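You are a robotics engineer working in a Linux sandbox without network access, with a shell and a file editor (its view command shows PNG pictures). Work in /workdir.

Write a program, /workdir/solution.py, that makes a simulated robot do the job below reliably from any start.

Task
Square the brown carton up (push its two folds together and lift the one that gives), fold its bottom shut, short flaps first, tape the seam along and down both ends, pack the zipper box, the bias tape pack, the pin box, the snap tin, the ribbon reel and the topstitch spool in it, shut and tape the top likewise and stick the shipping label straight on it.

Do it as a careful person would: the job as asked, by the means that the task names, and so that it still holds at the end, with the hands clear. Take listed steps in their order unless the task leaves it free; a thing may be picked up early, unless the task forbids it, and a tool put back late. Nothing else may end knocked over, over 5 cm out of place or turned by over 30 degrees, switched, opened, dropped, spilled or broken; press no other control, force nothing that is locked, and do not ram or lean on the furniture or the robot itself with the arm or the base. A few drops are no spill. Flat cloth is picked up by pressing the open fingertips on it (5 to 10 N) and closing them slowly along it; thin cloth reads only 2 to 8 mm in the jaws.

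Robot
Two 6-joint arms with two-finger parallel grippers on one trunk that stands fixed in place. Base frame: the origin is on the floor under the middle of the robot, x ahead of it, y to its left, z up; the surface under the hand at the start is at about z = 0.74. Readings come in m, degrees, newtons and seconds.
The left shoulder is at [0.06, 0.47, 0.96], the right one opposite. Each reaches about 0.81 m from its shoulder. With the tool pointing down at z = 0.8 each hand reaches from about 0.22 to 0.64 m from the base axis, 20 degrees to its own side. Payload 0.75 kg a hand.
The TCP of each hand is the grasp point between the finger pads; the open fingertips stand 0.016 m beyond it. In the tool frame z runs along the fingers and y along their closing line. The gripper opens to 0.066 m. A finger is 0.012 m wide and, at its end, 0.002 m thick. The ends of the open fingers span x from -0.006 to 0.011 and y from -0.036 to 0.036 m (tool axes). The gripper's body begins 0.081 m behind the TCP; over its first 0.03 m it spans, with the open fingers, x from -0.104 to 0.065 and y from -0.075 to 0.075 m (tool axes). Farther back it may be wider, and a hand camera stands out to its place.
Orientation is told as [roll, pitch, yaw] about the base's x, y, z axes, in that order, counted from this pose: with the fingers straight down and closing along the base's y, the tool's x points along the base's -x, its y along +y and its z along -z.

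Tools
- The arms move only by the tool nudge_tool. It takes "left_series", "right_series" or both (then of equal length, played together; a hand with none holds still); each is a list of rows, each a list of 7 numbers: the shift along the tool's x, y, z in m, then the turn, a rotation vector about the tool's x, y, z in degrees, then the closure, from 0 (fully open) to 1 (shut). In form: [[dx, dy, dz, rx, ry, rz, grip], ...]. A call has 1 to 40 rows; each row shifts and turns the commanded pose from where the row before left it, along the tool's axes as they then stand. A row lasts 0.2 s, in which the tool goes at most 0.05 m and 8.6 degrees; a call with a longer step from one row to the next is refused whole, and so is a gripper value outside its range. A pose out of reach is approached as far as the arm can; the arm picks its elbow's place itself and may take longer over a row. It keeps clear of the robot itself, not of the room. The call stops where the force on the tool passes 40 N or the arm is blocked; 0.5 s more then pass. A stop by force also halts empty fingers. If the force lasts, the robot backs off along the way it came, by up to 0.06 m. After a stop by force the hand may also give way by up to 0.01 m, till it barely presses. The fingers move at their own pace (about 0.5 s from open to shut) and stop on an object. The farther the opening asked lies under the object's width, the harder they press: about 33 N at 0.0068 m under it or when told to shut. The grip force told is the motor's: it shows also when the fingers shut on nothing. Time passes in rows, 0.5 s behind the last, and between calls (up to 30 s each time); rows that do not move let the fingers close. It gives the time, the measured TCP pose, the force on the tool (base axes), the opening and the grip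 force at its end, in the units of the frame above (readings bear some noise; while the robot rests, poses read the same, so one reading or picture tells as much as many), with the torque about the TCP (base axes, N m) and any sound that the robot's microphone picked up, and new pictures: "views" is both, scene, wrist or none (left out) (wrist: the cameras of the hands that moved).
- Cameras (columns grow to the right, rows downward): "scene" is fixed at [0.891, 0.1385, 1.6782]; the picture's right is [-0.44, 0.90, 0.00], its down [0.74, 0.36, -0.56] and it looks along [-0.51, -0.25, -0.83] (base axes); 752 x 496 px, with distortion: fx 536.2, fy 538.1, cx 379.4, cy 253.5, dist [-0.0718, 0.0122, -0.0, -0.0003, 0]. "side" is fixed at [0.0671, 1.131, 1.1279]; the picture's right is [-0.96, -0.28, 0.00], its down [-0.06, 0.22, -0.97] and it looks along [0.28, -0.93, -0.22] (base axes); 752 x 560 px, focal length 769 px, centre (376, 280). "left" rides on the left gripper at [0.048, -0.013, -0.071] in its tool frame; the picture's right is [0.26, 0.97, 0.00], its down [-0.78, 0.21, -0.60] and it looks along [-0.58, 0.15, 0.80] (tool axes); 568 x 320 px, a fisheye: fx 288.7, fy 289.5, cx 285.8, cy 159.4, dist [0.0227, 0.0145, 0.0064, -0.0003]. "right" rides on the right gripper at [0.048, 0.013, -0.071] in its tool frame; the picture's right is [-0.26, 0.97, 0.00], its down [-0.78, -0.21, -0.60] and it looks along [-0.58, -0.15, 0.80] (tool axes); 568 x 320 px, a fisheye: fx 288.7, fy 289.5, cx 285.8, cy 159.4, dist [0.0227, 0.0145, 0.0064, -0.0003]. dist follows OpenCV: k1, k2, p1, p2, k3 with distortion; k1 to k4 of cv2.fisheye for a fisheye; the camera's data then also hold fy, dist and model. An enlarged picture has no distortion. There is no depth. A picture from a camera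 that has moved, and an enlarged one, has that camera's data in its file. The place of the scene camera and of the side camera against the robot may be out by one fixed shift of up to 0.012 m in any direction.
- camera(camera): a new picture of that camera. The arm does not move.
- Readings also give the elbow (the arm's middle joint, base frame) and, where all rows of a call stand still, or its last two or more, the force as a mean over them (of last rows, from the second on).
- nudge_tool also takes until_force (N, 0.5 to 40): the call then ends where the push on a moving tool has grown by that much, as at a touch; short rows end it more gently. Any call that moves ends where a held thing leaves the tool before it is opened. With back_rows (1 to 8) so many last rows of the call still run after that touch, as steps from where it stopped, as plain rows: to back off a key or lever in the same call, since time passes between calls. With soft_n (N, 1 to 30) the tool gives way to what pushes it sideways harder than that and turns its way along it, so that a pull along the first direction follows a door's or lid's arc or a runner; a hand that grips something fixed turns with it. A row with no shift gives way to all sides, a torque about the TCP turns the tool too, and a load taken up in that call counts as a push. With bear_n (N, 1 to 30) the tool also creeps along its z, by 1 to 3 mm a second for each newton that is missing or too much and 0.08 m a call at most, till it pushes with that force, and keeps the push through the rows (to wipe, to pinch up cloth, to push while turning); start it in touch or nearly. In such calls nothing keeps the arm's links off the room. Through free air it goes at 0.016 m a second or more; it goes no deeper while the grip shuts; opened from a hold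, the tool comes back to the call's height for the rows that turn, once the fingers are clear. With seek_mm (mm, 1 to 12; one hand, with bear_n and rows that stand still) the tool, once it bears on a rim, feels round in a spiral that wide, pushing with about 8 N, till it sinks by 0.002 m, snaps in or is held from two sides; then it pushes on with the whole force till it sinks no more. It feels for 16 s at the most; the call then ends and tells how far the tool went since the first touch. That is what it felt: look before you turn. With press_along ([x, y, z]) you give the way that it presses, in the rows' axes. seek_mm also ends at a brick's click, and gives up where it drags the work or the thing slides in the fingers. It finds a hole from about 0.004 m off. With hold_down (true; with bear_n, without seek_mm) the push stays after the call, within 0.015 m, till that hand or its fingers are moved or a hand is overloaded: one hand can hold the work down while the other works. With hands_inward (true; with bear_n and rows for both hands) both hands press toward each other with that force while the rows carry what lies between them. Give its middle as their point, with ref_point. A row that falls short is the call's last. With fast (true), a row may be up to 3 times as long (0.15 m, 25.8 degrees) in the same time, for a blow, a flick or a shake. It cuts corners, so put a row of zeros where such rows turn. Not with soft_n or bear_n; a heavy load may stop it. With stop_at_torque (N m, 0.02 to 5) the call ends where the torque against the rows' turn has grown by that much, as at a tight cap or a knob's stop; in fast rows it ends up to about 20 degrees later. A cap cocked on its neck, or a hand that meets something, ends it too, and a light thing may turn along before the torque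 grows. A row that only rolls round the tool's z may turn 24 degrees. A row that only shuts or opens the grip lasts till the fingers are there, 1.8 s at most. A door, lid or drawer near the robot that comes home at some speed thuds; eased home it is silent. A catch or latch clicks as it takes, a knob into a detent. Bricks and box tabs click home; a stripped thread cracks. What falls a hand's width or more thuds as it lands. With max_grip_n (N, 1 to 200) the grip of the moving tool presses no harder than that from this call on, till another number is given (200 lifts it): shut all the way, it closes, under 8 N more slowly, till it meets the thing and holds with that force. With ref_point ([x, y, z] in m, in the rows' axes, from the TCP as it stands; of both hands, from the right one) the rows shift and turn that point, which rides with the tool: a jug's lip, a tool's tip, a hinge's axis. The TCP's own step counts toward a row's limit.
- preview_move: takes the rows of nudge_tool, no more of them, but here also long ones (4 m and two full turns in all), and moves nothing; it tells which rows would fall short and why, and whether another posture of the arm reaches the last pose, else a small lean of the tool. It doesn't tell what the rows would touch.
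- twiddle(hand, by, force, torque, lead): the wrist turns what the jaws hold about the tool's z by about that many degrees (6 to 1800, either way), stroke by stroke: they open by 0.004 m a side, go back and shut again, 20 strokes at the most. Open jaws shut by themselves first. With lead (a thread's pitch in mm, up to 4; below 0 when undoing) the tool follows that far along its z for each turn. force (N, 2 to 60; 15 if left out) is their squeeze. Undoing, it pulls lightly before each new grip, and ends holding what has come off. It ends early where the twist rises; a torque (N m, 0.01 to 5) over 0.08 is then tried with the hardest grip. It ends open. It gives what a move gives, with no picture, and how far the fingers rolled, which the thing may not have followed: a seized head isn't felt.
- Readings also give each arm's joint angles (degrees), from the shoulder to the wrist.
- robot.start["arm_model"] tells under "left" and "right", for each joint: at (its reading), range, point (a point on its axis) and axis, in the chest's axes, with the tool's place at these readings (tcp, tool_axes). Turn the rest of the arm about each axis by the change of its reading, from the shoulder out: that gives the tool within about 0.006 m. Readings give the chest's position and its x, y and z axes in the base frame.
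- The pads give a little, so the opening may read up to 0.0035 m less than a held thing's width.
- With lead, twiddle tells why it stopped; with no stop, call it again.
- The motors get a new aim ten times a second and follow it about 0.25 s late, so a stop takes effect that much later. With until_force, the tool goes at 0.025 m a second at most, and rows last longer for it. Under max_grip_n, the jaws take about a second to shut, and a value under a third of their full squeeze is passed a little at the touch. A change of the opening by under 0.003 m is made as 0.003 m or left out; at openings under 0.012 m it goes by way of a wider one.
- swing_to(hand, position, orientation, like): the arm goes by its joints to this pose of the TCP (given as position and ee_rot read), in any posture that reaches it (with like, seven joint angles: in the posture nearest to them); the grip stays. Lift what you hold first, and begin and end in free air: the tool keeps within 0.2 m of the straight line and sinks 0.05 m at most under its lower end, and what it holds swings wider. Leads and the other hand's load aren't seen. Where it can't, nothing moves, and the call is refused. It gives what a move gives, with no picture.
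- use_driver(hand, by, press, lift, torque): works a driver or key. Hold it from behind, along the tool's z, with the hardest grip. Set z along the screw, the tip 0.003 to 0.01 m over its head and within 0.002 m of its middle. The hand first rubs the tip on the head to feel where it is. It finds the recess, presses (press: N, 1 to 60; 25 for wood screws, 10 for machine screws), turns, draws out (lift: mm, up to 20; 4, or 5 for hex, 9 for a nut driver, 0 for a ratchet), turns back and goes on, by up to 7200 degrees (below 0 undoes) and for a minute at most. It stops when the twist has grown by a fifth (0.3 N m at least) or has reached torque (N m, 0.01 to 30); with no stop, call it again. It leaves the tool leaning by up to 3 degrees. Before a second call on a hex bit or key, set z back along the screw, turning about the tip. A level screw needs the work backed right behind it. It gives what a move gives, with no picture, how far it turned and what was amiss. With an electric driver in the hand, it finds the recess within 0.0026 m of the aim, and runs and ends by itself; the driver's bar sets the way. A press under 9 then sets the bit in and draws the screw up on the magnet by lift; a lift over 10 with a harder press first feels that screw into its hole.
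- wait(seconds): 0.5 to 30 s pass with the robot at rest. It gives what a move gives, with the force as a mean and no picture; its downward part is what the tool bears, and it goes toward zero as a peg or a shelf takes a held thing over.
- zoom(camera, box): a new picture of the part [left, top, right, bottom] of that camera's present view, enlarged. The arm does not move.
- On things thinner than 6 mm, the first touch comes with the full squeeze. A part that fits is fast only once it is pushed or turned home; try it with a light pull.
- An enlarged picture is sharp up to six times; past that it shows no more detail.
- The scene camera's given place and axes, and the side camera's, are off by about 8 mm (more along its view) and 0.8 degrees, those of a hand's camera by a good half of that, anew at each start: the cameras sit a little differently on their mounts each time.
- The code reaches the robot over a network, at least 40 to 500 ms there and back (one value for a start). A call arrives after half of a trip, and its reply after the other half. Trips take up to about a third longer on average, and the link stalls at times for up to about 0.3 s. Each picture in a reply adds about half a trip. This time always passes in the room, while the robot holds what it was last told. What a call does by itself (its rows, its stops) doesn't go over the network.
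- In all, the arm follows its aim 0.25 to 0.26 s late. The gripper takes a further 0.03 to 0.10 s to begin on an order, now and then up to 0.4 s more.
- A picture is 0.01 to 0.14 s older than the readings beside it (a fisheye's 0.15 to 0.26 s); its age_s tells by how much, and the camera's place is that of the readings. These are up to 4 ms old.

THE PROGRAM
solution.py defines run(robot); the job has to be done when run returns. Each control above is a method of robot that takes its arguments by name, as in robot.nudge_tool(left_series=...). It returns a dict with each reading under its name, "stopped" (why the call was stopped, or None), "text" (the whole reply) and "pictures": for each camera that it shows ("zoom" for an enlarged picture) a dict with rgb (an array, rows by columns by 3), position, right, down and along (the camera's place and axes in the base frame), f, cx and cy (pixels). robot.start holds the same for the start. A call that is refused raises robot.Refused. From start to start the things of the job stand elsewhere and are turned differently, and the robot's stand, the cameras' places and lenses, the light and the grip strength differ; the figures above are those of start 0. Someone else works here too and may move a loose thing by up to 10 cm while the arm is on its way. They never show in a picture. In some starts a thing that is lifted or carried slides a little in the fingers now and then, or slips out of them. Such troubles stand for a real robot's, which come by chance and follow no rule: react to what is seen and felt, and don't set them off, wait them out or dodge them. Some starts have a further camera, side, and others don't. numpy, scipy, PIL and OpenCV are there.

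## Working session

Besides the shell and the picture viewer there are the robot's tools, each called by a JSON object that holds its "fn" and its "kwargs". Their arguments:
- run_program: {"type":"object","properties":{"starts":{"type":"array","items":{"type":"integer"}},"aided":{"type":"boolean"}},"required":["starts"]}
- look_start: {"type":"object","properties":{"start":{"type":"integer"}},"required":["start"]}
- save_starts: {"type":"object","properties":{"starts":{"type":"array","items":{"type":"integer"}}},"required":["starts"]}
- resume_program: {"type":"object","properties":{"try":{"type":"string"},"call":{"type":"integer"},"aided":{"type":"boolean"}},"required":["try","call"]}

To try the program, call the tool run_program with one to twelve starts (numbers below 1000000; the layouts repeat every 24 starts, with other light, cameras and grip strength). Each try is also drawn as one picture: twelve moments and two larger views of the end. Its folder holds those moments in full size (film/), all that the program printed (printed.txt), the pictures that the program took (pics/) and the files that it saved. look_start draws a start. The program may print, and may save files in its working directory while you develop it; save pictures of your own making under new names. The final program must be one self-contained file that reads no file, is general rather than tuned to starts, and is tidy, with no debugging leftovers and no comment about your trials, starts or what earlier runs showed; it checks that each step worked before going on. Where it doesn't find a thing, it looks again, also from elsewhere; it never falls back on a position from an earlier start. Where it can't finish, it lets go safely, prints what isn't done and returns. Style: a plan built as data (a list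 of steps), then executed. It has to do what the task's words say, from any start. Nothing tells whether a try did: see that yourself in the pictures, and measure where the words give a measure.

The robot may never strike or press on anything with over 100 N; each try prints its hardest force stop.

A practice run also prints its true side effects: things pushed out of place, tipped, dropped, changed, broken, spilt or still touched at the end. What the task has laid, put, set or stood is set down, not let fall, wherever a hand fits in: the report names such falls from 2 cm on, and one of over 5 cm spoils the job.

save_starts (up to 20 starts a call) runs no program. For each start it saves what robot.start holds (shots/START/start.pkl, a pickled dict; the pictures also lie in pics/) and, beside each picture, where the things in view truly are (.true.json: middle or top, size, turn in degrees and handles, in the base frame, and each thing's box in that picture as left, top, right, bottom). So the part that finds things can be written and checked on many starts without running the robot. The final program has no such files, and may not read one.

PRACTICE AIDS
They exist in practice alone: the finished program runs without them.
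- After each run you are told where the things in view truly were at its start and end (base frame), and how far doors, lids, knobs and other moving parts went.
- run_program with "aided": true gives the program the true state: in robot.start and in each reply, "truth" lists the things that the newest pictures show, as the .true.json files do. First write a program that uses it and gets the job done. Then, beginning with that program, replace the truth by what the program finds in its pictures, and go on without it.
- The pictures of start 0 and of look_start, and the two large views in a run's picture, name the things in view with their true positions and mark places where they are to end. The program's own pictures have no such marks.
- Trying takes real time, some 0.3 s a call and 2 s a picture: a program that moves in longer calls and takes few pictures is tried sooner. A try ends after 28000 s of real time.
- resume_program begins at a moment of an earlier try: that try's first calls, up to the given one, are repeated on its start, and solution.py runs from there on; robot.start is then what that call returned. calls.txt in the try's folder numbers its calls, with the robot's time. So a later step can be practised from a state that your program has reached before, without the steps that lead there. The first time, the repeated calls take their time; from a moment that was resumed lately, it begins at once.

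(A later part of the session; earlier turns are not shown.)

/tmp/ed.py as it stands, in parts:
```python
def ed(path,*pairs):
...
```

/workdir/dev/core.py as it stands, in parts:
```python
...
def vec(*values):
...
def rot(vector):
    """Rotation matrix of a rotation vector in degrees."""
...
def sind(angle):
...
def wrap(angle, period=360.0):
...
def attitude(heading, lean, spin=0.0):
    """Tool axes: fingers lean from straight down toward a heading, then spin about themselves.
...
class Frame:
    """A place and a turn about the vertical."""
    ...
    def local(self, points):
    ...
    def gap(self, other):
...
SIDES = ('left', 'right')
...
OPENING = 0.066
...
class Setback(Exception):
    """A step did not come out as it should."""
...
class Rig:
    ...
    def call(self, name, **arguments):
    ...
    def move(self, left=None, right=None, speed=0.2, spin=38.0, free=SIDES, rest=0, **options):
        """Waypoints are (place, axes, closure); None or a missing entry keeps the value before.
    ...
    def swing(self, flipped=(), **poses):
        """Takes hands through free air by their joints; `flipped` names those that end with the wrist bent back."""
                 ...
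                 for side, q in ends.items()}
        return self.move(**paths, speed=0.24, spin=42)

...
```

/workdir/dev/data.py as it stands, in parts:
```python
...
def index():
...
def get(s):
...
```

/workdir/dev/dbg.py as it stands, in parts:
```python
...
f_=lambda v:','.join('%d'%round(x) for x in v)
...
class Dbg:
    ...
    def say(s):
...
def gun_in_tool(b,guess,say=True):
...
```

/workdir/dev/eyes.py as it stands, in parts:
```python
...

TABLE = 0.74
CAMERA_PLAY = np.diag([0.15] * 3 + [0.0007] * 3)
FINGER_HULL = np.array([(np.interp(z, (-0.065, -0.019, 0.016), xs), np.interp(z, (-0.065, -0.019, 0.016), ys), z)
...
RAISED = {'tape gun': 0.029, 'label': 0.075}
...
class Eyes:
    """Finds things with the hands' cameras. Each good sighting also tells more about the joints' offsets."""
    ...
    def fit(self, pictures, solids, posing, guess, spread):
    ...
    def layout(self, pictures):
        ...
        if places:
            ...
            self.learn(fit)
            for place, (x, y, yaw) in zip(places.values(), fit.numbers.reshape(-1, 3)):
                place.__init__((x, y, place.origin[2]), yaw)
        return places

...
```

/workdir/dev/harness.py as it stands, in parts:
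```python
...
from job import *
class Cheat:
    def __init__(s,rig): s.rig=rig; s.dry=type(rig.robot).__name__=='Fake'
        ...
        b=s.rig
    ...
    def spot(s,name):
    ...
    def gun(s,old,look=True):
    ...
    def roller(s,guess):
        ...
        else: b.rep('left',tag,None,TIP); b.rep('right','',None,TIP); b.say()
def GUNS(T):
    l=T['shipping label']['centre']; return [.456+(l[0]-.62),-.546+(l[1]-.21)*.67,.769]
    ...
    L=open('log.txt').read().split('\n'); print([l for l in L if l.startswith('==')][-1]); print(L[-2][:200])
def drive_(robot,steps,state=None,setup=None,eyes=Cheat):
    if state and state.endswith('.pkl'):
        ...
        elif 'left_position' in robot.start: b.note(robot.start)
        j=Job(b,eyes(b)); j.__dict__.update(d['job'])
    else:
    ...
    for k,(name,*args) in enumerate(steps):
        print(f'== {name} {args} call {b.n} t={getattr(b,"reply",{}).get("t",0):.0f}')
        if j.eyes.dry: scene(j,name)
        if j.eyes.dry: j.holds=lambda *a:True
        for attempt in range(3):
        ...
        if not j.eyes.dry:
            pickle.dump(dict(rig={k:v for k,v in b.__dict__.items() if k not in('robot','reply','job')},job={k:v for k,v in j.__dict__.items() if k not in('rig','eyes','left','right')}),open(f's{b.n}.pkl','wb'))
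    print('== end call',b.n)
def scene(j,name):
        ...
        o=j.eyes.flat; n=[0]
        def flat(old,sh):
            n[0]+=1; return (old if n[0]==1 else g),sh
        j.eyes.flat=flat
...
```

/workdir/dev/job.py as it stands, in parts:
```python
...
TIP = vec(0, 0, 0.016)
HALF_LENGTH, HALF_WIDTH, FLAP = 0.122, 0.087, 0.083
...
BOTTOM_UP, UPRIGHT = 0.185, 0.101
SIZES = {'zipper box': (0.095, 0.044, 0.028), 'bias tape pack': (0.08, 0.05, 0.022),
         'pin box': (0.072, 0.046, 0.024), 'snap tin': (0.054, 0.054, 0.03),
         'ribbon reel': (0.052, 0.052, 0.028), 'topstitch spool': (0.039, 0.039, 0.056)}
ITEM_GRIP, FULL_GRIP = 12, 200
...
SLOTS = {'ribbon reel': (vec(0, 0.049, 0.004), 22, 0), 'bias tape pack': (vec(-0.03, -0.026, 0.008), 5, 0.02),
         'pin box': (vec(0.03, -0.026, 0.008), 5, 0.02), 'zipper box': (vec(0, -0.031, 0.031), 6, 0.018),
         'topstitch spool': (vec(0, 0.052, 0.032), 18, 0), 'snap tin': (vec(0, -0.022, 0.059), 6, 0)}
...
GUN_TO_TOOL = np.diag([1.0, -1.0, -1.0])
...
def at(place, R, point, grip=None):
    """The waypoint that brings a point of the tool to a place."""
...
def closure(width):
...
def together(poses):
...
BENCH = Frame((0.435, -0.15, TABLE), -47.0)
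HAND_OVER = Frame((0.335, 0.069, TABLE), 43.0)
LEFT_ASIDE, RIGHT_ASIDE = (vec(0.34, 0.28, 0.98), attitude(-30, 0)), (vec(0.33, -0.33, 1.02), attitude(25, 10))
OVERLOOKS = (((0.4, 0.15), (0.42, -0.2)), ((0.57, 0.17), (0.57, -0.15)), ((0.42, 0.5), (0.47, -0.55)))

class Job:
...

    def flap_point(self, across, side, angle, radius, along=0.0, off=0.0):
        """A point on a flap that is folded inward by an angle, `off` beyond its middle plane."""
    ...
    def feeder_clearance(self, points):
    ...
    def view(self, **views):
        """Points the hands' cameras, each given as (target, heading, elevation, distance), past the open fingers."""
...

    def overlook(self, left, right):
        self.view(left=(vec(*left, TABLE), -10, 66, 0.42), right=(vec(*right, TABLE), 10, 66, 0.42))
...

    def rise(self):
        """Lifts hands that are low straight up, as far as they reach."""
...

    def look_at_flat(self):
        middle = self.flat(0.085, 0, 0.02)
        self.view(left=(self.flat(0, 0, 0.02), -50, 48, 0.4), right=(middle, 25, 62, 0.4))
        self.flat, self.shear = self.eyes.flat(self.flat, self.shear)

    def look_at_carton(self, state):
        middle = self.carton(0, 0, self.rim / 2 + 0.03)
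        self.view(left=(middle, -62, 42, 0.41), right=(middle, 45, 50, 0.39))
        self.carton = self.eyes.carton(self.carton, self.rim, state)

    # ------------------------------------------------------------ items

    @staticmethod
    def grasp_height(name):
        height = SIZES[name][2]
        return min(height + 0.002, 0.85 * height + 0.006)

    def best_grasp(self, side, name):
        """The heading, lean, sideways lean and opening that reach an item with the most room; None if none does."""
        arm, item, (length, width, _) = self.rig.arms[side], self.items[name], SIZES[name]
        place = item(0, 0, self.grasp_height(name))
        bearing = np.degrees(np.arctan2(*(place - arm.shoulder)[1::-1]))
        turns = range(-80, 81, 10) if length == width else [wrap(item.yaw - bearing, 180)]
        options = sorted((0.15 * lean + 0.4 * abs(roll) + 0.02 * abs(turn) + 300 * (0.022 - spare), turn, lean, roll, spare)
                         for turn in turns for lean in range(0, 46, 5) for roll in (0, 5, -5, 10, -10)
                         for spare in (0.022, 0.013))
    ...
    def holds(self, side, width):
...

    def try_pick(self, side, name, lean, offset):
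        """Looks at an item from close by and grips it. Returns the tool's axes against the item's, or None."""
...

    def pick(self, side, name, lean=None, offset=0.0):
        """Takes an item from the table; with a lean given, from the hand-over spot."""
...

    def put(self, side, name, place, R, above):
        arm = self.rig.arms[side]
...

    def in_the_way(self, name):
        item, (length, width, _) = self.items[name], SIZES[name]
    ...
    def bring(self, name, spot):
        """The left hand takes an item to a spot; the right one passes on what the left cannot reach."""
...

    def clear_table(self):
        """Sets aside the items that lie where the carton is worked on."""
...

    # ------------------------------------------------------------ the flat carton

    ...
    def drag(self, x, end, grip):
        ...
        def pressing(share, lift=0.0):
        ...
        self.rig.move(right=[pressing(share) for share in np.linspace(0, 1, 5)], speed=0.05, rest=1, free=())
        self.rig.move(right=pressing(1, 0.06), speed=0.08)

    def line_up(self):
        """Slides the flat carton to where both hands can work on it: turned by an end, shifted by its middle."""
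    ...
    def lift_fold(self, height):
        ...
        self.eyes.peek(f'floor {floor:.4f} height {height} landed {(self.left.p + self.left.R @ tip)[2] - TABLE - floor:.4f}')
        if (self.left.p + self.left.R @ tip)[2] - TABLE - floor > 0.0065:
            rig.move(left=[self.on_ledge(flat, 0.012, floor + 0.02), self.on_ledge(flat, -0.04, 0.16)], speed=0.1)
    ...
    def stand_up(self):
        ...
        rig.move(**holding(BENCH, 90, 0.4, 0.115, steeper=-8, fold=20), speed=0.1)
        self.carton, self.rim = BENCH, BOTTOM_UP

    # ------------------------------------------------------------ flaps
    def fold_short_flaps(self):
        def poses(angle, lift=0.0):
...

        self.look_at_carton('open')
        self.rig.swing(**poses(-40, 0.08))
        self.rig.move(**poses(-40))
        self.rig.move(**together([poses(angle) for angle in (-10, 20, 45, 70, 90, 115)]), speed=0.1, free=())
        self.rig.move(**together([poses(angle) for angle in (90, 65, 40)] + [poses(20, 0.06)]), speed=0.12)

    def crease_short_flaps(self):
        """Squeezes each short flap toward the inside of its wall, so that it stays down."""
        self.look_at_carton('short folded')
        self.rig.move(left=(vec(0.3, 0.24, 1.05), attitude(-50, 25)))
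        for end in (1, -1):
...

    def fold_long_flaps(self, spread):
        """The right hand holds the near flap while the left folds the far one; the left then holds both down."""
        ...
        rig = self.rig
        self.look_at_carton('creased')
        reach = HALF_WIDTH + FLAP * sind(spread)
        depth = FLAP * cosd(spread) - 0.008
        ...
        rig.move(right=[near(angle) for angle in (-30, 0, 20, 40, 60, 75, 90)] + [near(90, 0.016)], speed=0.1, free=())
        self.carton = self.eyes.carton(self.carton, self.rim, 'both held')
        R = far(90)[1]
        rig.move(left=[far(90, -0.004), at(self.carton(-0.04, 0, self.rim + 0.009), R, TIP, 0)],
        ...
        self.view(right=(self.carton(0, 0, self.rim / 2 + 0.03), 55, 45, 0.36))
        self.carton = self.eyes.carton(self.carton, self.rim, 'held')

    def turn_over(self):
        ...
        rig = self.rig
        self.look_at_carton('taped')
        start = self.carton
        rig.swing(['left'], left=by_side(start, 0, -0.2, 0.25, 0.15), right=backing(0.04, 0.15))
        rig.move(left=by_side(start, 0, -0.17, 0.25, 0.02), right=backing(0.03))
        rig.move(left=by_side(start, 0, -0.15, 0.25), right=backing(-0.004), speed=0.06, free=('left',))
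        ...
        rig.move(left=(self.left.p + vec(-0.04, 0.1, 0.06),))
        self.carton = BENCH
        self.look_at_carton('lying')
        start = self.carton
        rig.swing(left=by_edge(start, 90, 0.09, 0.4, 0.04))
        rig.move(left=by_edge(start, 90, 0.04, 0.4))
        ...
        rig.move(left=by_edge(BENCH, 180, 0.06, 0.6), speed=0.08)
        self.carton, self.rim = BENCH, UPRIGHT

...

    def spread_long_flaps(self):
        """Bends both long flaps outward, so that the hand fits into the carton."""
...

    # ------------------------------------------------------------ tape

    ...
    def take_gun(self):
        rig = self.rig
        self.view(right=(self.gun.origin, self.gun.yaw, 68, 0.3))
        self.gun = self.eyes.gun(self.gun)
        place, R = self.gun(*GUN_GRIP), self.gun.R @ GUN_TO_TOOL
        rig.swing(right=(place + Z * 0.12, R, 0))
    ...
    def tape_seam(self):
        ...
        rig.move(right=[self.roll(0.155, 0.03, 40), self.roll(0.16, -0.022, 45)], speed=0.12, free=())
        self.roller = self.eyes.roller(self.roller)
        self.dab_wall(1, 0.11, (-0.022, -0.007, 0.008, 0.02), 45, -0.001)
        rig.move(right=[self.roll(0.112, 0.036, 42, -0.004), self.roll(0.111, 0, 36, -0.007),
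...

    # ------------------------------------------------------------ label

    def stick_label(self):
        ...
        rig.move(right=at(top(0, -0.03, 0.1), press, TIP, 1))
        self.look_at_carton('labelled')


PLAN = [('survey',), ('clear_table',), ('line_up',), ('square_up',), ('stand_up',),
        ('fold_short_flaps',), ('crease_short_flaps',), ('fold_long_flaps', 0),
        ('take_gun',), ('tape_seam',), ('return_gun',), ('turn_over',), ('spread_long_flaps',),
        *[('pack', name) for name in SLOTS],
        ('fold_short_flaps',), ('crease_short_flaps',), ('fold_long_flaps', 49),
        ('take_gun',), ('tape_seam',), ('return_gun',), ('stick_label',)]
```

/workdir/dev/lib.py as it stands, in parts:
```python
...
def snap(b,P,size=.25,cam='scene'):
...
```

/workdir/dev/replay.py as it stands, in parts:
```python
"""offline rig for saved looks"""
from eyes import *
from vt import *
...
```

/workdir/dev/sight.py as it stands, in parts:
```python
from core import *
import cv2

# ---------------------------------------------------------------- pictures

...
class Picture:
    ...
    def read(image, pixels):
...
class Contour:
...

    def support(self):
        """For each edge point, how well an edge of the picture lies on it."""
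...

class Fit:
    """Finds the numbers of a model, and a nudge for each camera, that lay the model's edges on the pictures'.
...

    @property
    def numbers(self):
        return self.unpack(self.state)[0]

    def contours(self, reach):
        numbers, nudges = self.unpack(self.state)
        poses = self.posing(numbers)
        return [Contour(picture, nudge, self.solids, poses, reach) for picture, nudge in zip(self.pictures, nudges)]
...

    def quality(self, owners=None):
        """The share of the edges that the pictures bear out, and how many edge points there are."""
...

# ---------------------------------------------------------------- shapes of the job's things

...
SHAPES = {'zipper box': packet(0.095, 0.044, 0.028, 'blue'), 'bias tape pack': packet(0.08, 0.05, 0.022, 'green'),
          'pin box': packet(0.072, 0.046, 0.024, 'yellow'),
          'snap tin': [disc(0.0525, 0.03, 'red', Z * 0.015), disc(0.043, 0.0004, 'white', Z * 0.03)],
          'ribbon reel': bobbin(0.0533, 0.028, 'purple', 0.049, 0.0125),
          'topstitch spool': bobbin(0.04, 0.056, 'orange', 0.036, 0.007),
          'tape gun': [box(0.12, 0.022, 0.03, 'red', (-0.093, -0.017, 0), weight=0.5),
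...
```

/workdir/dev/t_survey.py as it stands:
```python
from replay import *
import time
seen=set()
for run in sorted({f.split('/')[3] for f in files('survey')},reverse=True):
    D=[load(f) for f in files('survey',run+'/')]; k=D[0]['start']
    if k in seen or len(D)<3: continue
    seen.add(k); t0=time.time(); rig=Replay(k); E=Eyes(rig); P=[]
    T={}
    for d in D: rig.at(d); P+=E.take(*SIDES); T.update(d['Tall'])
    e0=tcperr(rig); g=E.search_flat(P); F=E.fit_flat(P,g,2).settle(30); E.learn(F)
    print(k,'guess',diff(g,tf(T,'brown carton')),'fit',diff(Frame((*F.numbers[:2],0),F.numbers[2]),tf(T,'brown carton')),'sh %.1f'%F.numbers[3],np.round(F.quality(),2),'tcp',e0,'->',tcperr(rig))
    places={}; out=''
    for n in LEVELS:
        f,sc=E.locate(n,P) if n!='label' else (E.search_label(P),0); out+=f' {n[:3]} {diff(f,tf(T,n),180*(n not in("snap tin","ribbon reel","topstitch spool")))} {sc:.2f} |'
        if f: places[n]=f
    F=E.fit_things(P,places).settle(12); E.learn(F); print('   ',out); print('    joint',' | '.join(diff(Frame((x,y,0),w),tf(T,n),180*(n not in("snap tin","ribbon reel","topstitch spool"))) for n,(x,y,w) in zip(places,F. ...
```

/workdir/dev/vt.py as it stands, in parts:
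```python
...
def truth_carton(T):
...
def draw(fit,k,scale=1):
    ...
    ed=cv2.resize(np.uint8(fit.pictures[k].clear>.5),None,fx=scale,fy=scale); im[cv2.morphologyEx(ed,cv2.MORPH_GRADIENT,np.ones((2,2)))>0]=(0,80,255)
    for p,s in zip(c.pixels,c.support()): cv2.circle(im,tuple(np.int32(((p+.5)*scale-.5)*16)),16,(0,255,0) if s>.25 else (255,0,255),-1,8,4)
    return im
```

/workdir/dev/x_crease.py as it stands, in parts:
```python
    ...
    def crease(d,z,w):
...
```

```bash
cd /workdir/dev; python3 - <<'E'
from ed import ed
ed('sight.py',("    def quality(","# ------------------------------------------------"+"---------------- shapes"),'''    def evidence(self):
        """For each edge point: its weight, how well the picture bears it out, and whether it is against another colour."""
        contours = self.contours(3)
        return [np.concatenate([getattr(contour, name) for contour in contours]) for name in ('weight', 'support', 'free')]

    def quality(self):
        """The share of the edges that the pictures bear out, and how many edge points there are."""
        weights, support, _ = self.evidence()
        return support @ weights / (weights.sum() + 1e-6), weights.sum()

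    def score(self, bars=(0.35, 0.35)):
        weights, support, free = self.evidence()
        return weights @ (support - np.where(free, *bars))

    def sweep(self, index, values):
        """Sets one number to the best of these values; in doubt, to one near its guess."""
        def score(value):
            self.guess[index], self.state[index] = value, 0
            return self.score((0.75, 0.5)) - min(5, abs(value - expected) / 6)

        expected = self.guess[index]
        score(max(values, key=score))


''',
("    def support(self):","class Fit:"),'''    @property
    def support(self):
        """For each edge point, how well an edge of the picture lies on it."""
        return np.minimum(1, (self.strengths * np.exp(-self.offsets ** 2 / 6)).max(axis=1, initial=0) / 0.4)


''')
ed('vt.py',"c.support())","c.support*.4)")
ed('eyes.py',"""            for place, (x, y, yaw) in zip(places.values(), fit.numbers.reshape(-1, 3)):
                place.__init__((x, y, place.origin[2]), yaw)
""","""            places = {name: Frame((x, y, place.origin[2]), yaw)
                      for (name, place), (x, y, yaw) in zip(places.items(), fit.numbers.reshape(-1, 3))}
""")
ed('core.py',"return self.move(**paths, speed=0.24, spin=42)","return self.move(**paths, speed=0.24, spin=42, rest=1)")

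ed('job.py',"from core import *","from eyes import *","TABLE = 0.74\n","",
("OVERLOOKS =","    def flap_point("),'''OVERLOOKS = (((0.4, 0.15), (0.42, -0.2), 10), ((0.57, 0.17), (0.57, -0.15), 10), ((0.42, 0.5), (0.47, -0.55), 10),
             ((0.52, 0.33), (0.5, -0.42), -15), ((0.36, 0.02), (0.36, -0.35), 40), ((0.6, 0.0), (0.36, -0.62), 20))
SPARE_SPOTS = [vec(x, y, TABLE) for x in (0.36, 0.39, 0.42, 0.45) for y in np.arange(0.24, 0.73, 0.02)]
NEAR, FAR, LONG, SHORT = 0, 2, (0, 2), (1, 3)


class Job:
    def __init__(self, rig, eyes):
        self.rig, self.eyes = rig, eyes
        self.left, self.right = rig.left, rig.right
        self.items, self.spare_spots = {}, []
        self.flat, self.shear = None, 2.0
        self.label = self.gun = None
        self.carton, self.rim, self.flaps = BENCH, None, np.zeros(4)
        self.roller = None

''',
("    def overlook(","    def rise("),'''    def overlooks(self):
        """Looks over both tables, from one place after another."""
        self.rise()
        for left, right, heading in OVERLOOKS:
            self.view(left=(vec(*left, TABLE), -heading, 66, 0.42), right=(vec(*right, TABLE), heading, 66, 0.42))
            yield self.eyes.take(*SIDES)

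    def survey(self):
        pictures, places = [], {}
        for count, pair in enumerate(self.overlooks(), 1):
            pictures += pair
            if count == 3:
                self.flat, self.shear = self.eyes.flat(pictures, None, (2,))
            if count >= 3 and len(places := self.eyes.layout(pictures)) == len(SHAPES):
                break
        else:
            raise Setback('not found: ' + ', '.join(name for name in SHAPES if name not in places))
        self.gun, self.label, self.items = places.pop('tape gun'), places.pop('label'), places
        self.spare_spots = [spot for spot in SPARE_SPOTS if self.eyes.is_bare(pictures, spot, 0.05)]
        self.look_at_flat()

    def find(self, name):
        """Looks for an item that is not where it was."""
        for pictures in self.overlooks():
            if place := self.eyes.thing(pictures, name):
                self.items[name] = place
                return
        raise Setback(f'the {name} is nowhere to be seen')

''',
("    def look_at_flat(","    # ------------------------------------------------------------ items"),'''    def look_at_flat(self):
        middle = self.flat(0.085, 0, 0.02)
        self.view(left=(self.flat(0, 0, 0.02), -50, 48, 0.4), right=(middle, 25, 62, 0.4))
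        self.flat, self.shear = self.eyes.flat(self.eyes.take(*SIDES), self.flat, (2, 18, 35, 55, 77))

    def see_carton(self, sides=SIDES, loose=range(4)):
        """Updates the standing carton from where the hands are; `loose` names the flaps that may have moved."""
        pictures = self.eyes.take(*sides)
        self.carton, self.shear, self.flaps = self.eyes.carton(pictures, self.carton, Z * (self.rim - 0.0495), 0, self.flaps,
                                                               90 * (self.rim == UPRIGHT), loose)
        return pictures

    def look_at_carton(self, loose=range(4)):
        middle = self.carton(0, 0, self.rim / 2 + 0.03)
        self.view(left=(middle, -78, 44, 0.41), right=(middle, 45, 58, 0.39))
        return self.see_carton(SIDES, loose)

    def look_at_tool(self, side, name, place, *view):
        """The gun's or the label's place, from close by."""
        self.view(**{side: (place.origin, *view)})
        if found := self.eyes.thing(self.eyes.take(side), name, place):
            return found
        raise Setback(f'the {name} is not in its place')

''',
"return min(height + 0.002, 0.85 * height + 0.006)","return min(height, 0.85 * height + 0.003)",
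("    def try_pick(","    def pick("),'''    def grasp_for(self, side, name, lean):
        """How to take an item: with a lean given, as it lies on the hand-over spot."""
        item, (length, width, _) = self.items[name], SIZES[name]
        turn = (length != width) * wrap(item.yaw - HAND_OVER.yaw, 180)
        if lean is None and (grasp := self.best_grasp(side, name)):
            return grasp
        if lean is not None and item.gap(HAND_OVER) < 0.025 and abs(turn) < 20:
            return HAND_OVER.yaw + turn, lean, 0, OPENING
        raise Setback(f'the {name} is out of reach')

    def still_there(self, side, name, within):
        """Looks at an item from where the hand is; tells whether it lies where it was seen before."""
        before, seen = self.items[name], self.eyes.thing(self.eyes.take(side), name, self.items[name])
        self.items[name] = seen or before
        return seen and seen.gap(before) < within

    def try_pick(self, side, name, lean, offset):
        """Looks at an item from close by and grips it. Returns the tool's axes against the item's, or None."""
        def gripping(lift=0.0):
            item = self.items[name]
            frame = Frame(item.origin, heading + (length != width) * wrap(item.yaw - heading, 180))
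            R = frame.R @ held
            return frame(offset, 0, self.grasp_height(name) + lift) - R[:, 2] * 0.25 * min(lift, 0.08), R

        arm, (length, width, _) = self.rig.arms[side], SIZES[name]
        heading, tilt, _, _ = self.grasp_for(side, name, lean)
        self.view(**{side: (self.items[name](0, 0, SIZES[name][2]), heading, 64 - tilt / 2, 0.21)})
        if (seen := self.still_there(side, name, 0.025)) is None:
            self.find(name)
        if not seen:
            return None
        heading, tilt, roll, opening = self.grasp_for(side, name, lean)
        held = attitude(0, tilt) @ rot(X * roll)
        self.rig.move(**{side: [gripping(0.07), gripping(0.032)]}, speed=0.15, rest=1)
        if self.still_there(side, name, 0.012):
            self.rig.move(**{side: [(*gripping(0.028), closure(opening)), gripping()]}, speed=0.08)
            self.rig.move(**{side: (None, None, 1)}, rest=4, free=(), max_grip_n=ITEM_GRIP)
            self.eyes.note(f'shut {arm.width:.4f}')
            for lift, speed in ((0.02, 0.06), (0.1, 0.15)):
                if self.holds(side, width):
                    self.rig.move(**{side: gripping(lift)}, speed=speed, free=())
            if self.holds(side, width):
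                return held
            self.eyes.note(f'missed {arm.width:.4f}')
            self.rig.move(**{side: (None, None, closure(opening))}, rest=2, free=())
        self.rig.move(**{side: (vec(*arm.goal[0][:2], TABLE + 0.13),)})
        return None

''',
("    def put(","    def in_the_way("),'''    def put(self, side, name, way_in, R):
        """Sets a held item down at the end of a way, and leaves by it. Tells whether it was still held."""
        arm, way = self.rig.arms[side], [(place, R) for place in way_in]
        self.rig.move(**{side: way[:-1]}, speed=0.15)
        held = arm.width > 0.012
        self.eyes.note(f'put {arm.width:.4f}')
        if held:
            self.rig.move(**{side: (way_in[-1] - Z * 0.002, R)}, speed=0.06, free=())
            self.rig.move(**{side: (None, None, closure(arm.width + 0.012))}, rest=2, free=())
        self.rig.move(**{side: way[-2::-1]}, speed=0.15)
        return held

    def shift(self, side, name, spot):
        """Moves an item to another spot of the table."""
        held, arm = self.pick(side, name), self.rig.arms[side]
        length, width, _ = SIZES[name]
        place = spot(0, 0, self.grasp_height(name))
        bearing = np.degrees(np.arctan2(*(place - arm.shoulder)[1::-1]))
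        heading = bearing if length == width and held[0, 2] > sind(18) else spot.yaw
        R = rot(Z * heading) @ held
        self.rig.swing(**{side: (place + Z * 0.11, R)})
        if not self.put(side, name, [place + Z * 0.11, place + Z * 0.02, place], R):
            self.find(name)
            raise Setback(f'the {name} slipped from the fingers')
        self.items[name] = Frame(spot.origin, heading)

''',
("    def clear_table(","    # ------------------------------------------------------------ the flat"),'''    def spare_spot(self):
        """The bare spot that has most room around it, up to a hand's width; of those, the nearest."""
        def merit(spot):
            room = min(np.linalg.norm(item.origin - spot) for item in self.items.values())
            return min(room, self.feeder_clearance(spot[None] + Z * 0.03), 0.13) - 0.1 * spot[1] - 0.05 * spot[0]

        if not self.spare_spots:
            raise Setback('there is no room to set things aside')
        return Frame(max(self.spare_spots, key=merit), 0)

    def clear_table(self):
        """Sets aside the items that lie where the carton is worked on."""
        while names := list(filter(self.in_the_way, self.items)):
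            name = min(names, key=lambda key: (self.best_grasp('left', key) is None, HAND_OVER.gap(self.items[key])))
            self.bring(name, self.spare_spot())

    def pack(self, name):
        slot, lean, offset = SLOTS[name]
        self.bring(name, HAND_OVER)
        self.rig.move(left=LEFT_ASIDE)
        height = self.grasp_height(name)
        over = (HAND_OVER.origin + vec(-0.015, -0.03, 0.225 + height), attitude(HAND_OVER.yaw, max(lean, 20)))
        self.rig.move(right=over)
        self.pick('right', name, max(lean, 13), offset)
        self.rig.move(right=over, free=())
        place = slot + vec(0, offset, height)
        way_in = [self.carton(0, place[1], 0.225 + height), self.carton(*place[:2], place[2] + 0.07),
                  self.carton(*place) + Z * 0.02, self.carton(*place)]
        self.put('right', name, way_in, attitude(self.carton.yaw + 90, lean))
        self.view(right=(self.carton(0, 0, 0.04), HAND_OVER.yaw, 68, 0.3))
        pictures = self.see_carton(['right'], ())
        inside = self.eyes.thing(pictures, name, Frame(self.carton(*slot), self.carton.yaw + 90 * (name != 'zipper box')))
        self.eyes.note(f'inside {inside and self.carton.local(inside.origin) - slot}')
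        del self.items[name]

''',
"""        self.rig.move(right=pressing(1, 0.06), speed=0.08)
""","""        self.rig.move(right=pressing(1, 0.06), speed=0.08)
        self.flat = end
""",
"if (self.left.p + self.left.R @ tip)[2] - TABLE - floor > 0.0065:","if not 0.0008 < (self.left.p + self.left.R @ tip)[2] - TABLE - floor < 0.0065:",
"        self.carton, self.rim = BENCH, BOTTOM_UP\n","        self.carton, self.rim, self.flaps = BENCH, BOTTOM_UP, vec(0, 18, 0, -5)\n",
"self.look_at_carton('open')\n        self.rig.swing(**poses(-40, 0.08))","self.look_at_carton()\n        self.rig.swing(**poses(-40, 0.08))",
"""        self.rig.move(**together([poses(angle) for angle in (-10, 20, 45, 70, 90, 115)]), speed=0.1, free=())
""","""        self.rig.move(**together([poses(angle) for angle in (-10, 20)]), speed=0.1, free=())
        self.eyes.peek('short 20')
        self.rig.move(**together([poses(angle) for angle in (45,)]), speed=0.1, free=())
        self.eyes.peek('short 45')
        self.rig.move(**together([poses(angle) for angle in (70, 90, 115)]), speed=0.1, free=())
""",
"[poses(20, 0.06)]), speed=0.12)\n","[poses(20, 0.06)]), speed=0.12)\n        self.flaps[list(SHORT)] = 57\n        self.look_at_carton()\n        if self.flaps[list(SHORT)].min() < 40:\n            raise Setback('a short flap did not fold')\n",
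("    def crease_short_flaps(","    def fold_long_flaps("),'''    def crease(self, end, narrowest):
        """Squeezes a short flap toward the inside of its wall."""
        def jaws(inside, height, width):
            place = self.carton(end * (0.12 - inside + width / 2), 0.012, self.rim + height)
            return at(place, self.carton.R @ attitude(90, 12), TIP, closure(width))

        self.rig.move(right=[jaws(0.045, 0.11, OPENING), jaws(0.045, 0.06, OPENING)])
        self.rig.move(right=jaws(0.045, -0.035, OPENING), speed=0.08, free=())
        closing = [jaws(width / 2 + 0.001, -0.035, width) for width in np.linspace(0.05, narrowest, 4)]
        for first in range(4):
            if not self.rig.move(right=closing[first:], speed=0.02, rest=3, free=(), max_grip_n=FULL_GRIP):
                break
        self.eyes.peek('shut')
        self.rig.move(right=jaws(0.04, -0.035, OPENING), rest=2, free=())
        self.rig.move(right=jaws(0.04, 0.11, OPENING), speed=0.12)

    def crease_short_flaps(self):
        """Creases the short flaps until they stay down by themselves."""
        for narrowest in (0.018, 0.012, 0.008, 0.008):
            self.rig.move(left=(vec(0.3, 0.24, 1.05), attitude(-50, 25)))
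            for flap, end in zip(SHORT, (1, -1)):
                if self.flaps[flap] < 85:
                    self.crease(end, narrowest)
                    self.flaps[flap] = 90
            self.look_at_carton()
            if self.flaps[list(SHORT)].min() >= 85:
                return
        raise Setback('the short flaps do not stay down')

''',
"def fold_long_flaps(self, spread):","def fold_long_flaps(self):",
"        self.look_at_carton('creased')\n","        spread = max(0, -self.flaps[list(LONG)].mean()) * (self.flaps[list(LONG)].mean() < -6)\n",
"        self.carton = self.eyes.carton(self.carton, self.rim, 'both held')\n","        self.flaps[:] = 90\n        self.eyes.peek('both held', *SIDES)\n        self.see_carton(SIDES, LONG)\n",
"        self.carton = self.eyes.carton(self.carton, self.rim, 'held')\n","        self.see_carton(SIDES, LONG)\n        if self.flaps.min() < 78:\n            raise Setback('the long flaps are not down')\n",
"self.look_at_carton('taped')\n        start","self.look_at_carton(())\n        start",
"""        self.carton = BENCH
        self.look_at_carton('lying')
        start = self.carton
""","""        self.view(left=(BENCH(0, -0.02, 0.12), -62, 42, 0.41), right=(BENCH(0, -0.02, 0.12), 45, 50, 0.39))
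        start = self.eyes.carton(self.eyes.take(*SIDES), BENCH, vec(0, -0.044, 0.089), 90, self.flaps, 0, ())[0]
""",
"self.carton, self.rim = BENCH, UPRIGHT","self.carton, self.rim, self.flaps = BENCH, UPRIGHT, vec(0, 0, 0, 12)",
"self.look_at_carton('open')\n            start","self.look_at_carton()\n            start",
("    def spread_long_flaps(","    # ------------------------------------------------------------ tape"),'''    def spread_flaps(self, flaps, farthest):
        """Bends two facing flaps outward, so that the hand fits into the carton."""
        def hooks(share, off, lift=0.0):
            return {side: at(self.flap_point(flaps == LONG, wall, start + (farthest - start) * share, 0.06, along, off) + Z * lift,
                             self.carton.R @ R, TIP, 1) for side, wall, start, along, R in hands}

        near, right, far, left = self.flaps
        hands = ((('left', 1, far, -0.01, attitude(-5, 41)), ('right', -1, near, 0.01, attitude(90, 10, 90))) if flaps == LONG else
                 (('left', -1, left, 0.01, attitude(-60, 38)), ('right', 1, right, 0, attitude(90, 15))))
        self.rig.swing(**hooks(0, 0.018, 0.06))
        self.rig.move(**hooks(0, 0.018), speed=0.08)
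        self.rig.move(**together([hooks(share, -0.004) for share in np.linspace(0, 1, 6)]), speed=0.08, free=())
        self.rig.move(**together([hooks(share, 0.01) for share in (0.8, 0.55, 0.3)] + [hooks(0.2, 0.01, 0.07)]), speed=0.1)
        self.flaps[list(flaps)] = farthest / 2
        self.look_at_carton()
        self.rig.move(left=LEFT_ASIDE)

''',
"""        self.view(right=(self.gun.origin, self.gun.yaw, 68, 0.3))
        self.gun = self.eyes.gun(self.gun)
""","""        self.gun = self.look_at_tool('right', 'tape gun', self.gun, self.gun.yaw, 68, 0.3)
""",
"""        self.view(right=(self.gun.origin, self.gun.yaw, 68, 0.3))
        self.eyes.gun(self.gun)
""","""        self.look_at_tool('right', 'tape gun', self.gun, self.gun.yaw, 68, 0.3)
""",
"        self.roller = self.eyes.roller(self.roller)\n","",
"    # ------------------------------------------------------------ label\n",'''    def check_tape(self):
        pictures = self.look_at_carton(())
        self.view(right=(self.carton(HALF_LENGTH, 0, self.rim - 0.02), self.carton.yaw + 145, 40, 0.26))
        pictures += self.eyes.take('right')
        across = self.carton.R @ Y
        top = self.eyes.taped(pictures, np.array([self.carton(x, 0, self.rim + 0.004) for x in np.arange(-0.11, 0.12, 0.02)]), across, Z)
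        legs = [self.eyes.taped(pictures, np.array([self.carton(end * 0.124, 0, self.rim - z) for z in np.arange(0.005, 0.07, 0.01)]),
                                across, self.carton.R @ X * end) for end in (1, -1)]
        self.eyes.note(f'tape {top.round(1)} legs {legs[0].round(1)} {legs[1].round(1)}')

    # ------------------------------------------------------------ label
''',
"""        self.look_at_carton('taped')
        self.view(left=(self.label.origin, self.label.yaw - 10, 55, 0.24))
        label = self.label = self.eyes.label(self.label)
""","""        label = self.label = self.look_at_tool('left', 'label', self.label, self.label.yaw - 10, 55, 0.24)
""",
"self.look_at_carton('labelled')","self.look_at_carton(())",
("PLAN = [","('stick_label',)]"),'''PLAN = [('survey',), ('clear_table',), ('line_up',), ('square_up',), ('stand_up',),
        ('fold_short_flaps',), ('crease_short_flaps',), ('fold_long_flaps',),
        ('take_gun',), ('tape_seam',), ('return_gun',), ('check_tape',), ('turn_over',), ('centre_carton',),
        ('spread_flaps', LONG, -90), ('spread_flaps', SHORT, -30),
        *[('pack', name) for name in SLOTS],
        ('fold_short_flaps',), ('crease_short_flaps',), ('fold_long_flaps',),
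        ('take_gun',), ('tape_seam',), ('return_gun',), ('check_tape',), ''')

s=open('harness.py').read()
s=s[:s.index('class Cheat:')]+'''import time
from vt import truth_carton,draw
TN=lambda n:{'tape gun':'red tape gun','label':'shipping label'}.get(n,n)
def tframe(T,n): t=T[TN(n)]; return Frame((*t['centre'][:2],TABLE+RAISED.get(n,0)),t['yaw']+90*(n=='label'))
def diff(a,b,per=360): return 'none' if a is None else f_([*((a.origin-b.origin)[:2]*1000),wrap(a.yaw-b.yaw,per) if per else 0])
class Dry:
    """expected values, for dry runs"""
    dry=True
    def __init__(s,rig): s.rig=rig
    def take(s,*a): return []
    def note(s,*a): pass
    peek=note
    def flat(s,p,old,sh): return old or tframe(s.rig.T,'brown carton'),s.rig.job.shear
    def layout(s,p):
        T=s.rig.T; T.setdefault('red tape gun',dict(centre=GUNS(T),yaw=10)); return {n:tframe(T,n) for n in SHAPES}
    def is_bare(s,p,spot,r): return spot[1]>.52
    def thing(s,p,n,e=None): return e
    def carton(s,p,e,m,roll,flaps,lower,loose): return e,90,np.array(flaps,float)
    def taped(s,p,pts,*a): return np.ones(len(pts))
class Spy(Eyes):
    """real eyes that log against the truth (if aided) and record their pictures"""
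    dry=False; busy=False
    def save(s,tag,pics,T,**info):
        b=s.rig; pics={c:dict(p,rgb=cv2.imencode('.png',p['rgb'])[1]) for c,p in pics.items()}
        pickle.dump(dict(tag=tag,pics=pics,T=T,Tall=b.T,info=info,errors=s.errors,mounts=s.mounts,step=b.step,arms={h:dict(p=a.p,R=a.R,q=a.q,told=a.told,width=a.width,way=a.way,force=a.force) for h,a in b.arms.items()}),open(f'look{b.n:04d}.pkl','wb'))
    def take(s,*sides):
        b=s.rig; P=[]; T={}
        for c in sides: b.Tnow={}; P+=Eyes.take(s,c); T.update(b.Tnow)
        b.Tnow=T; s.save('take',{p.side:p.data for p in P},T); return P
    def q(s): return 'q%.2f/%d'%s.last.quality()
    def flat(s,*a):
        f,sh=Eyes.flat(s,*a); T=s.rig.T
        print(f'   [{s.rig.n}] flat',f_(f.origin[:2]*1000),'%.0f sh %.0f'%(f.yaw,sh),s.q(),*(('err',diff(f,tframe(T,'brown carton')),'sh',truth_carton(T)[2],'tilt',T['brown carton']['tilt']) if 'brown carton' in T else ())); return f,sh
    def layout(s,p):
        s.busy=True; pl=Eyes.layout(s,p); s.busy=False; T=s.rig.T
        print('   layout',' '.join(n[:3]+':'+(diff(pl.get(n),tframe(T,n),0) if TN(n) in T else str(n in pl)) for n in SHAPES)); return pl
    def thing(s,p,n,e=None):
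        f=Eyes.thing(s,p,n,e); T=s.rig.T
        if not s.busy: print(f'   [{s.rig.n}] {n}',f and f_([*f.origin[:2]*1000,f.yaw]),'moved',e and diff(f,e,0),'s%.2f'%s.sure,*(('err',diff(f,tframe(T,n),180*(n not in('snap tin','ribbon reel','topstitch spool'))),'z %d tilt %d'%(T[TN(n)]['foot_top_z'][0]*1000,T[TN(n)]['tilt'])) if TN(n) in s.rig.Tnow else ()))
        return f
    def carton(s,p,e,mid,roll,flaps,lower,loose):
        b=s.rig; T=b.T; out=''
        try: r=f,sh,fl=Eyes.carton(s,p,e,mid,roll,flaps,lower,loose)
        except Setback: b.say(); raise
        if 'brown carton' in T:
            c=truth_carton(T); out='err '+diff(Frame(f(*mid),f.yaw),Frame(c[0],T['brown carton']['yaw']))+f" sh {180-c[2] if lower else c[2]:.0f} fl {f_(np.array(c[4])[[2,1,0,3]] if lower else c[3])} "
            out+=' '.join(n[:3]+'('+f_(f.local(np.array(t['centre']))*1000)+' t%d)'%t['tilt'] for n,t in b.Tnow.items() if n in (*SIZES,'shipping label') and np.abs(f.local(np.array(t['centre']))).max()<.12)
        print(f'   [{b.n}] carton',f_([*f.origin[:2]*1000,f.yaw]),'sh %.0f fl'%sh,f_(fl),s.q(),out); return r
    def note(s,t): print('     ',t)
    def peek(s,tag,*cams):
        b=s.rig; j=b.job; r=b.right; pics={}; T={}
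        if not b.aided: return print(f'   [{b.n}] {tag}')
        for c in cams: pics[c]=b.call('camera',camera=c)['pictures'][c]; T.update(b.Tnow)
        try: pics['scene']=b.snap(j.carton(0,0,j.rim*.7) if j.rim else j.flat(.05,0,.05),.25,'scene',say=False)['pictures']['zoom']; T.update(b.Tnow)
        except b.robot.Refused: pass
        b.Tnow=T; s.save('peek',pics,T,what=tag,carton=(j.carton.origin,j.carton.yaw),rim=j.rim)
        if r.weight:
            L=lambda v:f_((j.carton.local(r.p+r.R@v)-Z*(j.rim+.004))*1000); c=truth_carton(b.T)
            print(f'   [{b.n}] {tag}: read',L(j.roller),'true',L(gun_in_tool(b,GUN_TO_TOOL,False)[1]) if 'red tape gun' in b.Tnow else '?','carton',f_(j.carton.local(c[0])*1000),'%.0f'%(b.T['brown carton']['yaw']-j.carton.yaw))
        else:
            print(f'   [{b.n}] {tag}:',*[f"{h[0]} e={f_((a.p+a.R@TIP-a.goal[0]-a.goal[1]@TIP)*1000)} F={f_(a.force)} w={a.width*1000:.1f}" for h,a in b.arms.items()],end=''); b.say()
'''+s[s.index('def GUNS'):]
s=s.replace("eyes=Cheat):","eyes=None):\n    dry=type(robot).__name__=='Fake'; eyes=Dry if dry else Spy")
s=s.replace("j=Job(b,eyes(b)); j.__dict__.update(d['job'])","e=eyes.__new__(eyes); e.__dict__.update(d['eyes'],rig=b); j=Job(b,e); j.__dict__.update(d['job'])")
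s=s.replace("    b.job=j\n","    b.job=j; b.aided='truth' in robot.start\n")
s=s.replace("        print(f'== {name}","        b.step=name\n        print(f'== {name}")
s=s.replace("job={k:v","eyes={k:v for k,v in j.eyes.__dict__.items() if k not in('rig','last')},job={k:v")
s=s.replace("""        def flat(old,sh):
            n[0]+=1; return (old if n[0]==1 else g),sh""","""        def flat(p,old,sh):
            n[0]+=1; return (old if n[0]==1 else g),j.shear""")
s=s.replace("if j.eyes.dry: j.holds=lambda *a:True","if j.eyes.dry: j.holds=lambda *a:True")
open('harness.py','w').write(s)
E
grep -n "def truth" -A6 lib.py; cat dryall.sh; cd ..; python3 dev/dry.py 20 2>&1 | cut -c1-200
```

```text
71:def truth(r): return {t['name']:t for t in r.get('truth',[])}
72-def project(pic,P):
73-    P=np.atleast_2d(P)-np.array(pic['position']); x=P@np.array(pic['right']); y=P@np.array(pic['down']); z=P@np.array(pic['along'])
74-    m=pic.get('model'); d=pic.get('dist')
75-    if m=='fisheye':
76-        r=np.hypot(x,y)+1e-12; t=np.arctan2(r,z); k=t*(1+d[0]*t**2+d[1]*t**4+d[2]*t**6+d[3]*t**8)/r; x,y=x*k,y*k
77-    else:
cd /workdir; seq 0 23 | xargs -P2 -I{} sh -c 'python3 dev/dry.py {} > /tmp/dry{}.txt 2>&1'
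python3 - <<'P'
import re,collections
D=collections.defaultdict(dict)
for k in range(24):
    for l in open(f'/tmp/dry{k}.txt'):
        l=l.strip()
        if l.startswith('near'):
            w=re.match(r'near (\[.*?\])',l).group(1)
            for key,v in re.findall(r'(\S+)=(-?\d+)@',l):
                if int(v)<(12 if key=='hands' else 1): D[w+key][k]=min(int(v),D[w+key].get(k,99))
        elif l.startswith('short'):
            a,v=l.rsplit(' ',1)
            if int(v)>5: D[a][k]=int(v)
        elif l.startswith(('core.Setback','DRY')) or 'Error' in l: D[l[:24]][k]=l[24:90]
        elif l.startswith('goal'): D['goal'][k]=' '.join(l.split('from')[0].replace('0.74','').replace('[','').replace(']','').replace('room','').split()[1:])
for key,v in D.items(): print(key,' '.join(f'{k}:{x}' for k,x in list(v.items())[:24 if key=='goal' else 6]),len(v))
P
== survey [] call 0 t=0
== clear_table [] call 4 t=15
== line_up [] call 40 t=81
   goal [ 0.49 -0.15  0.74] -104 room 0.019 from [ 0.432 -0.118  0.74 ] -82.0 -0.032
== square_up [] call 45 t=98
   near [408, 384] l.rail/table=4@0/1
   near [408, 384] l.rail/table=1@0/1
   near [408, 384] l.rail/table=-2@0/1
   near [442, 412] l.rail/table=-20@9/10 l.cube/table=1@9/10
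   near [442, 417] l.rail/table=-1@0/11
== stand_up [] call 64 t=135
   near [4, 471] r.tip/f-1=-1@15/27
   near [4, 473] r.d405/f1=3@7/14 hands=3@7/14
== fold_short_flaps [] call 73 t=161
   near [4, 497] l.d405/f1=2@4/5 r.d405/f1=5@4/5
== crease_short_flaps [] call 81 t=193
== fold_long_flaps [] call 93 t=219
   near [4, 569] hands=17@8/10 l.cube/box=-2@9/10
   near [4, 570] hands=17@0/3
   near [4, 579] l.cube/box=5@0/8
== take_gun [] call 107 t=253
== tape_seam [] call 116 t=283
   near [4, 744] hands=19@4/5
   near [4, 749] hands=13@3/11
== return_gun [] call 170 t=376
== check_tape [] call 177 t=406
== turn_over [] call 179 t=415
   short (616,) right 10
== centre_carton [] call 198 t=475
== spread_flaps [(0, 2), -90] call 199 t=480
== spread_flaps [(1, 3), -30] call 205 t=501
== pack ['ribbon reel'] call 211 t=516
== pack ['bias tape pack'] call 237 t=566
== pack ['pin box'] call 263 t=617
== pack ['zipper box'] call 289 t=670
   near [314, 254] r.cube/f-1=5@1/2
   near [314, 255] r.cube/f-1=5@0/3
== pack ['topstitch spool'] call 316 t=725
== pack ['snap tin'] call 342 t=776
== fold_short_flaps [] call 368 t=825
== crease_short_flaps [] call 376 t=853
== fold_long_flaps [] call 388 t=878
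   near [4, 569] hands=17@8/10 l.cube/box=-2@9/10
   near [4, 570] hands=17@0/3
   near [4, 579] l.cube/box=3@0/8
== take_gun [] call 403 t=915
== tape_seam [] call 412 t=944
   near [4, 744] hands=20@4/5
   near [4, 749] hands=12@2/10
== return_gun [] call 466 t=1037
== check_tape [] call 473 t=1066
== stick_label [] call 475 t=1076
== end call 497
dry ok, t=1141
```

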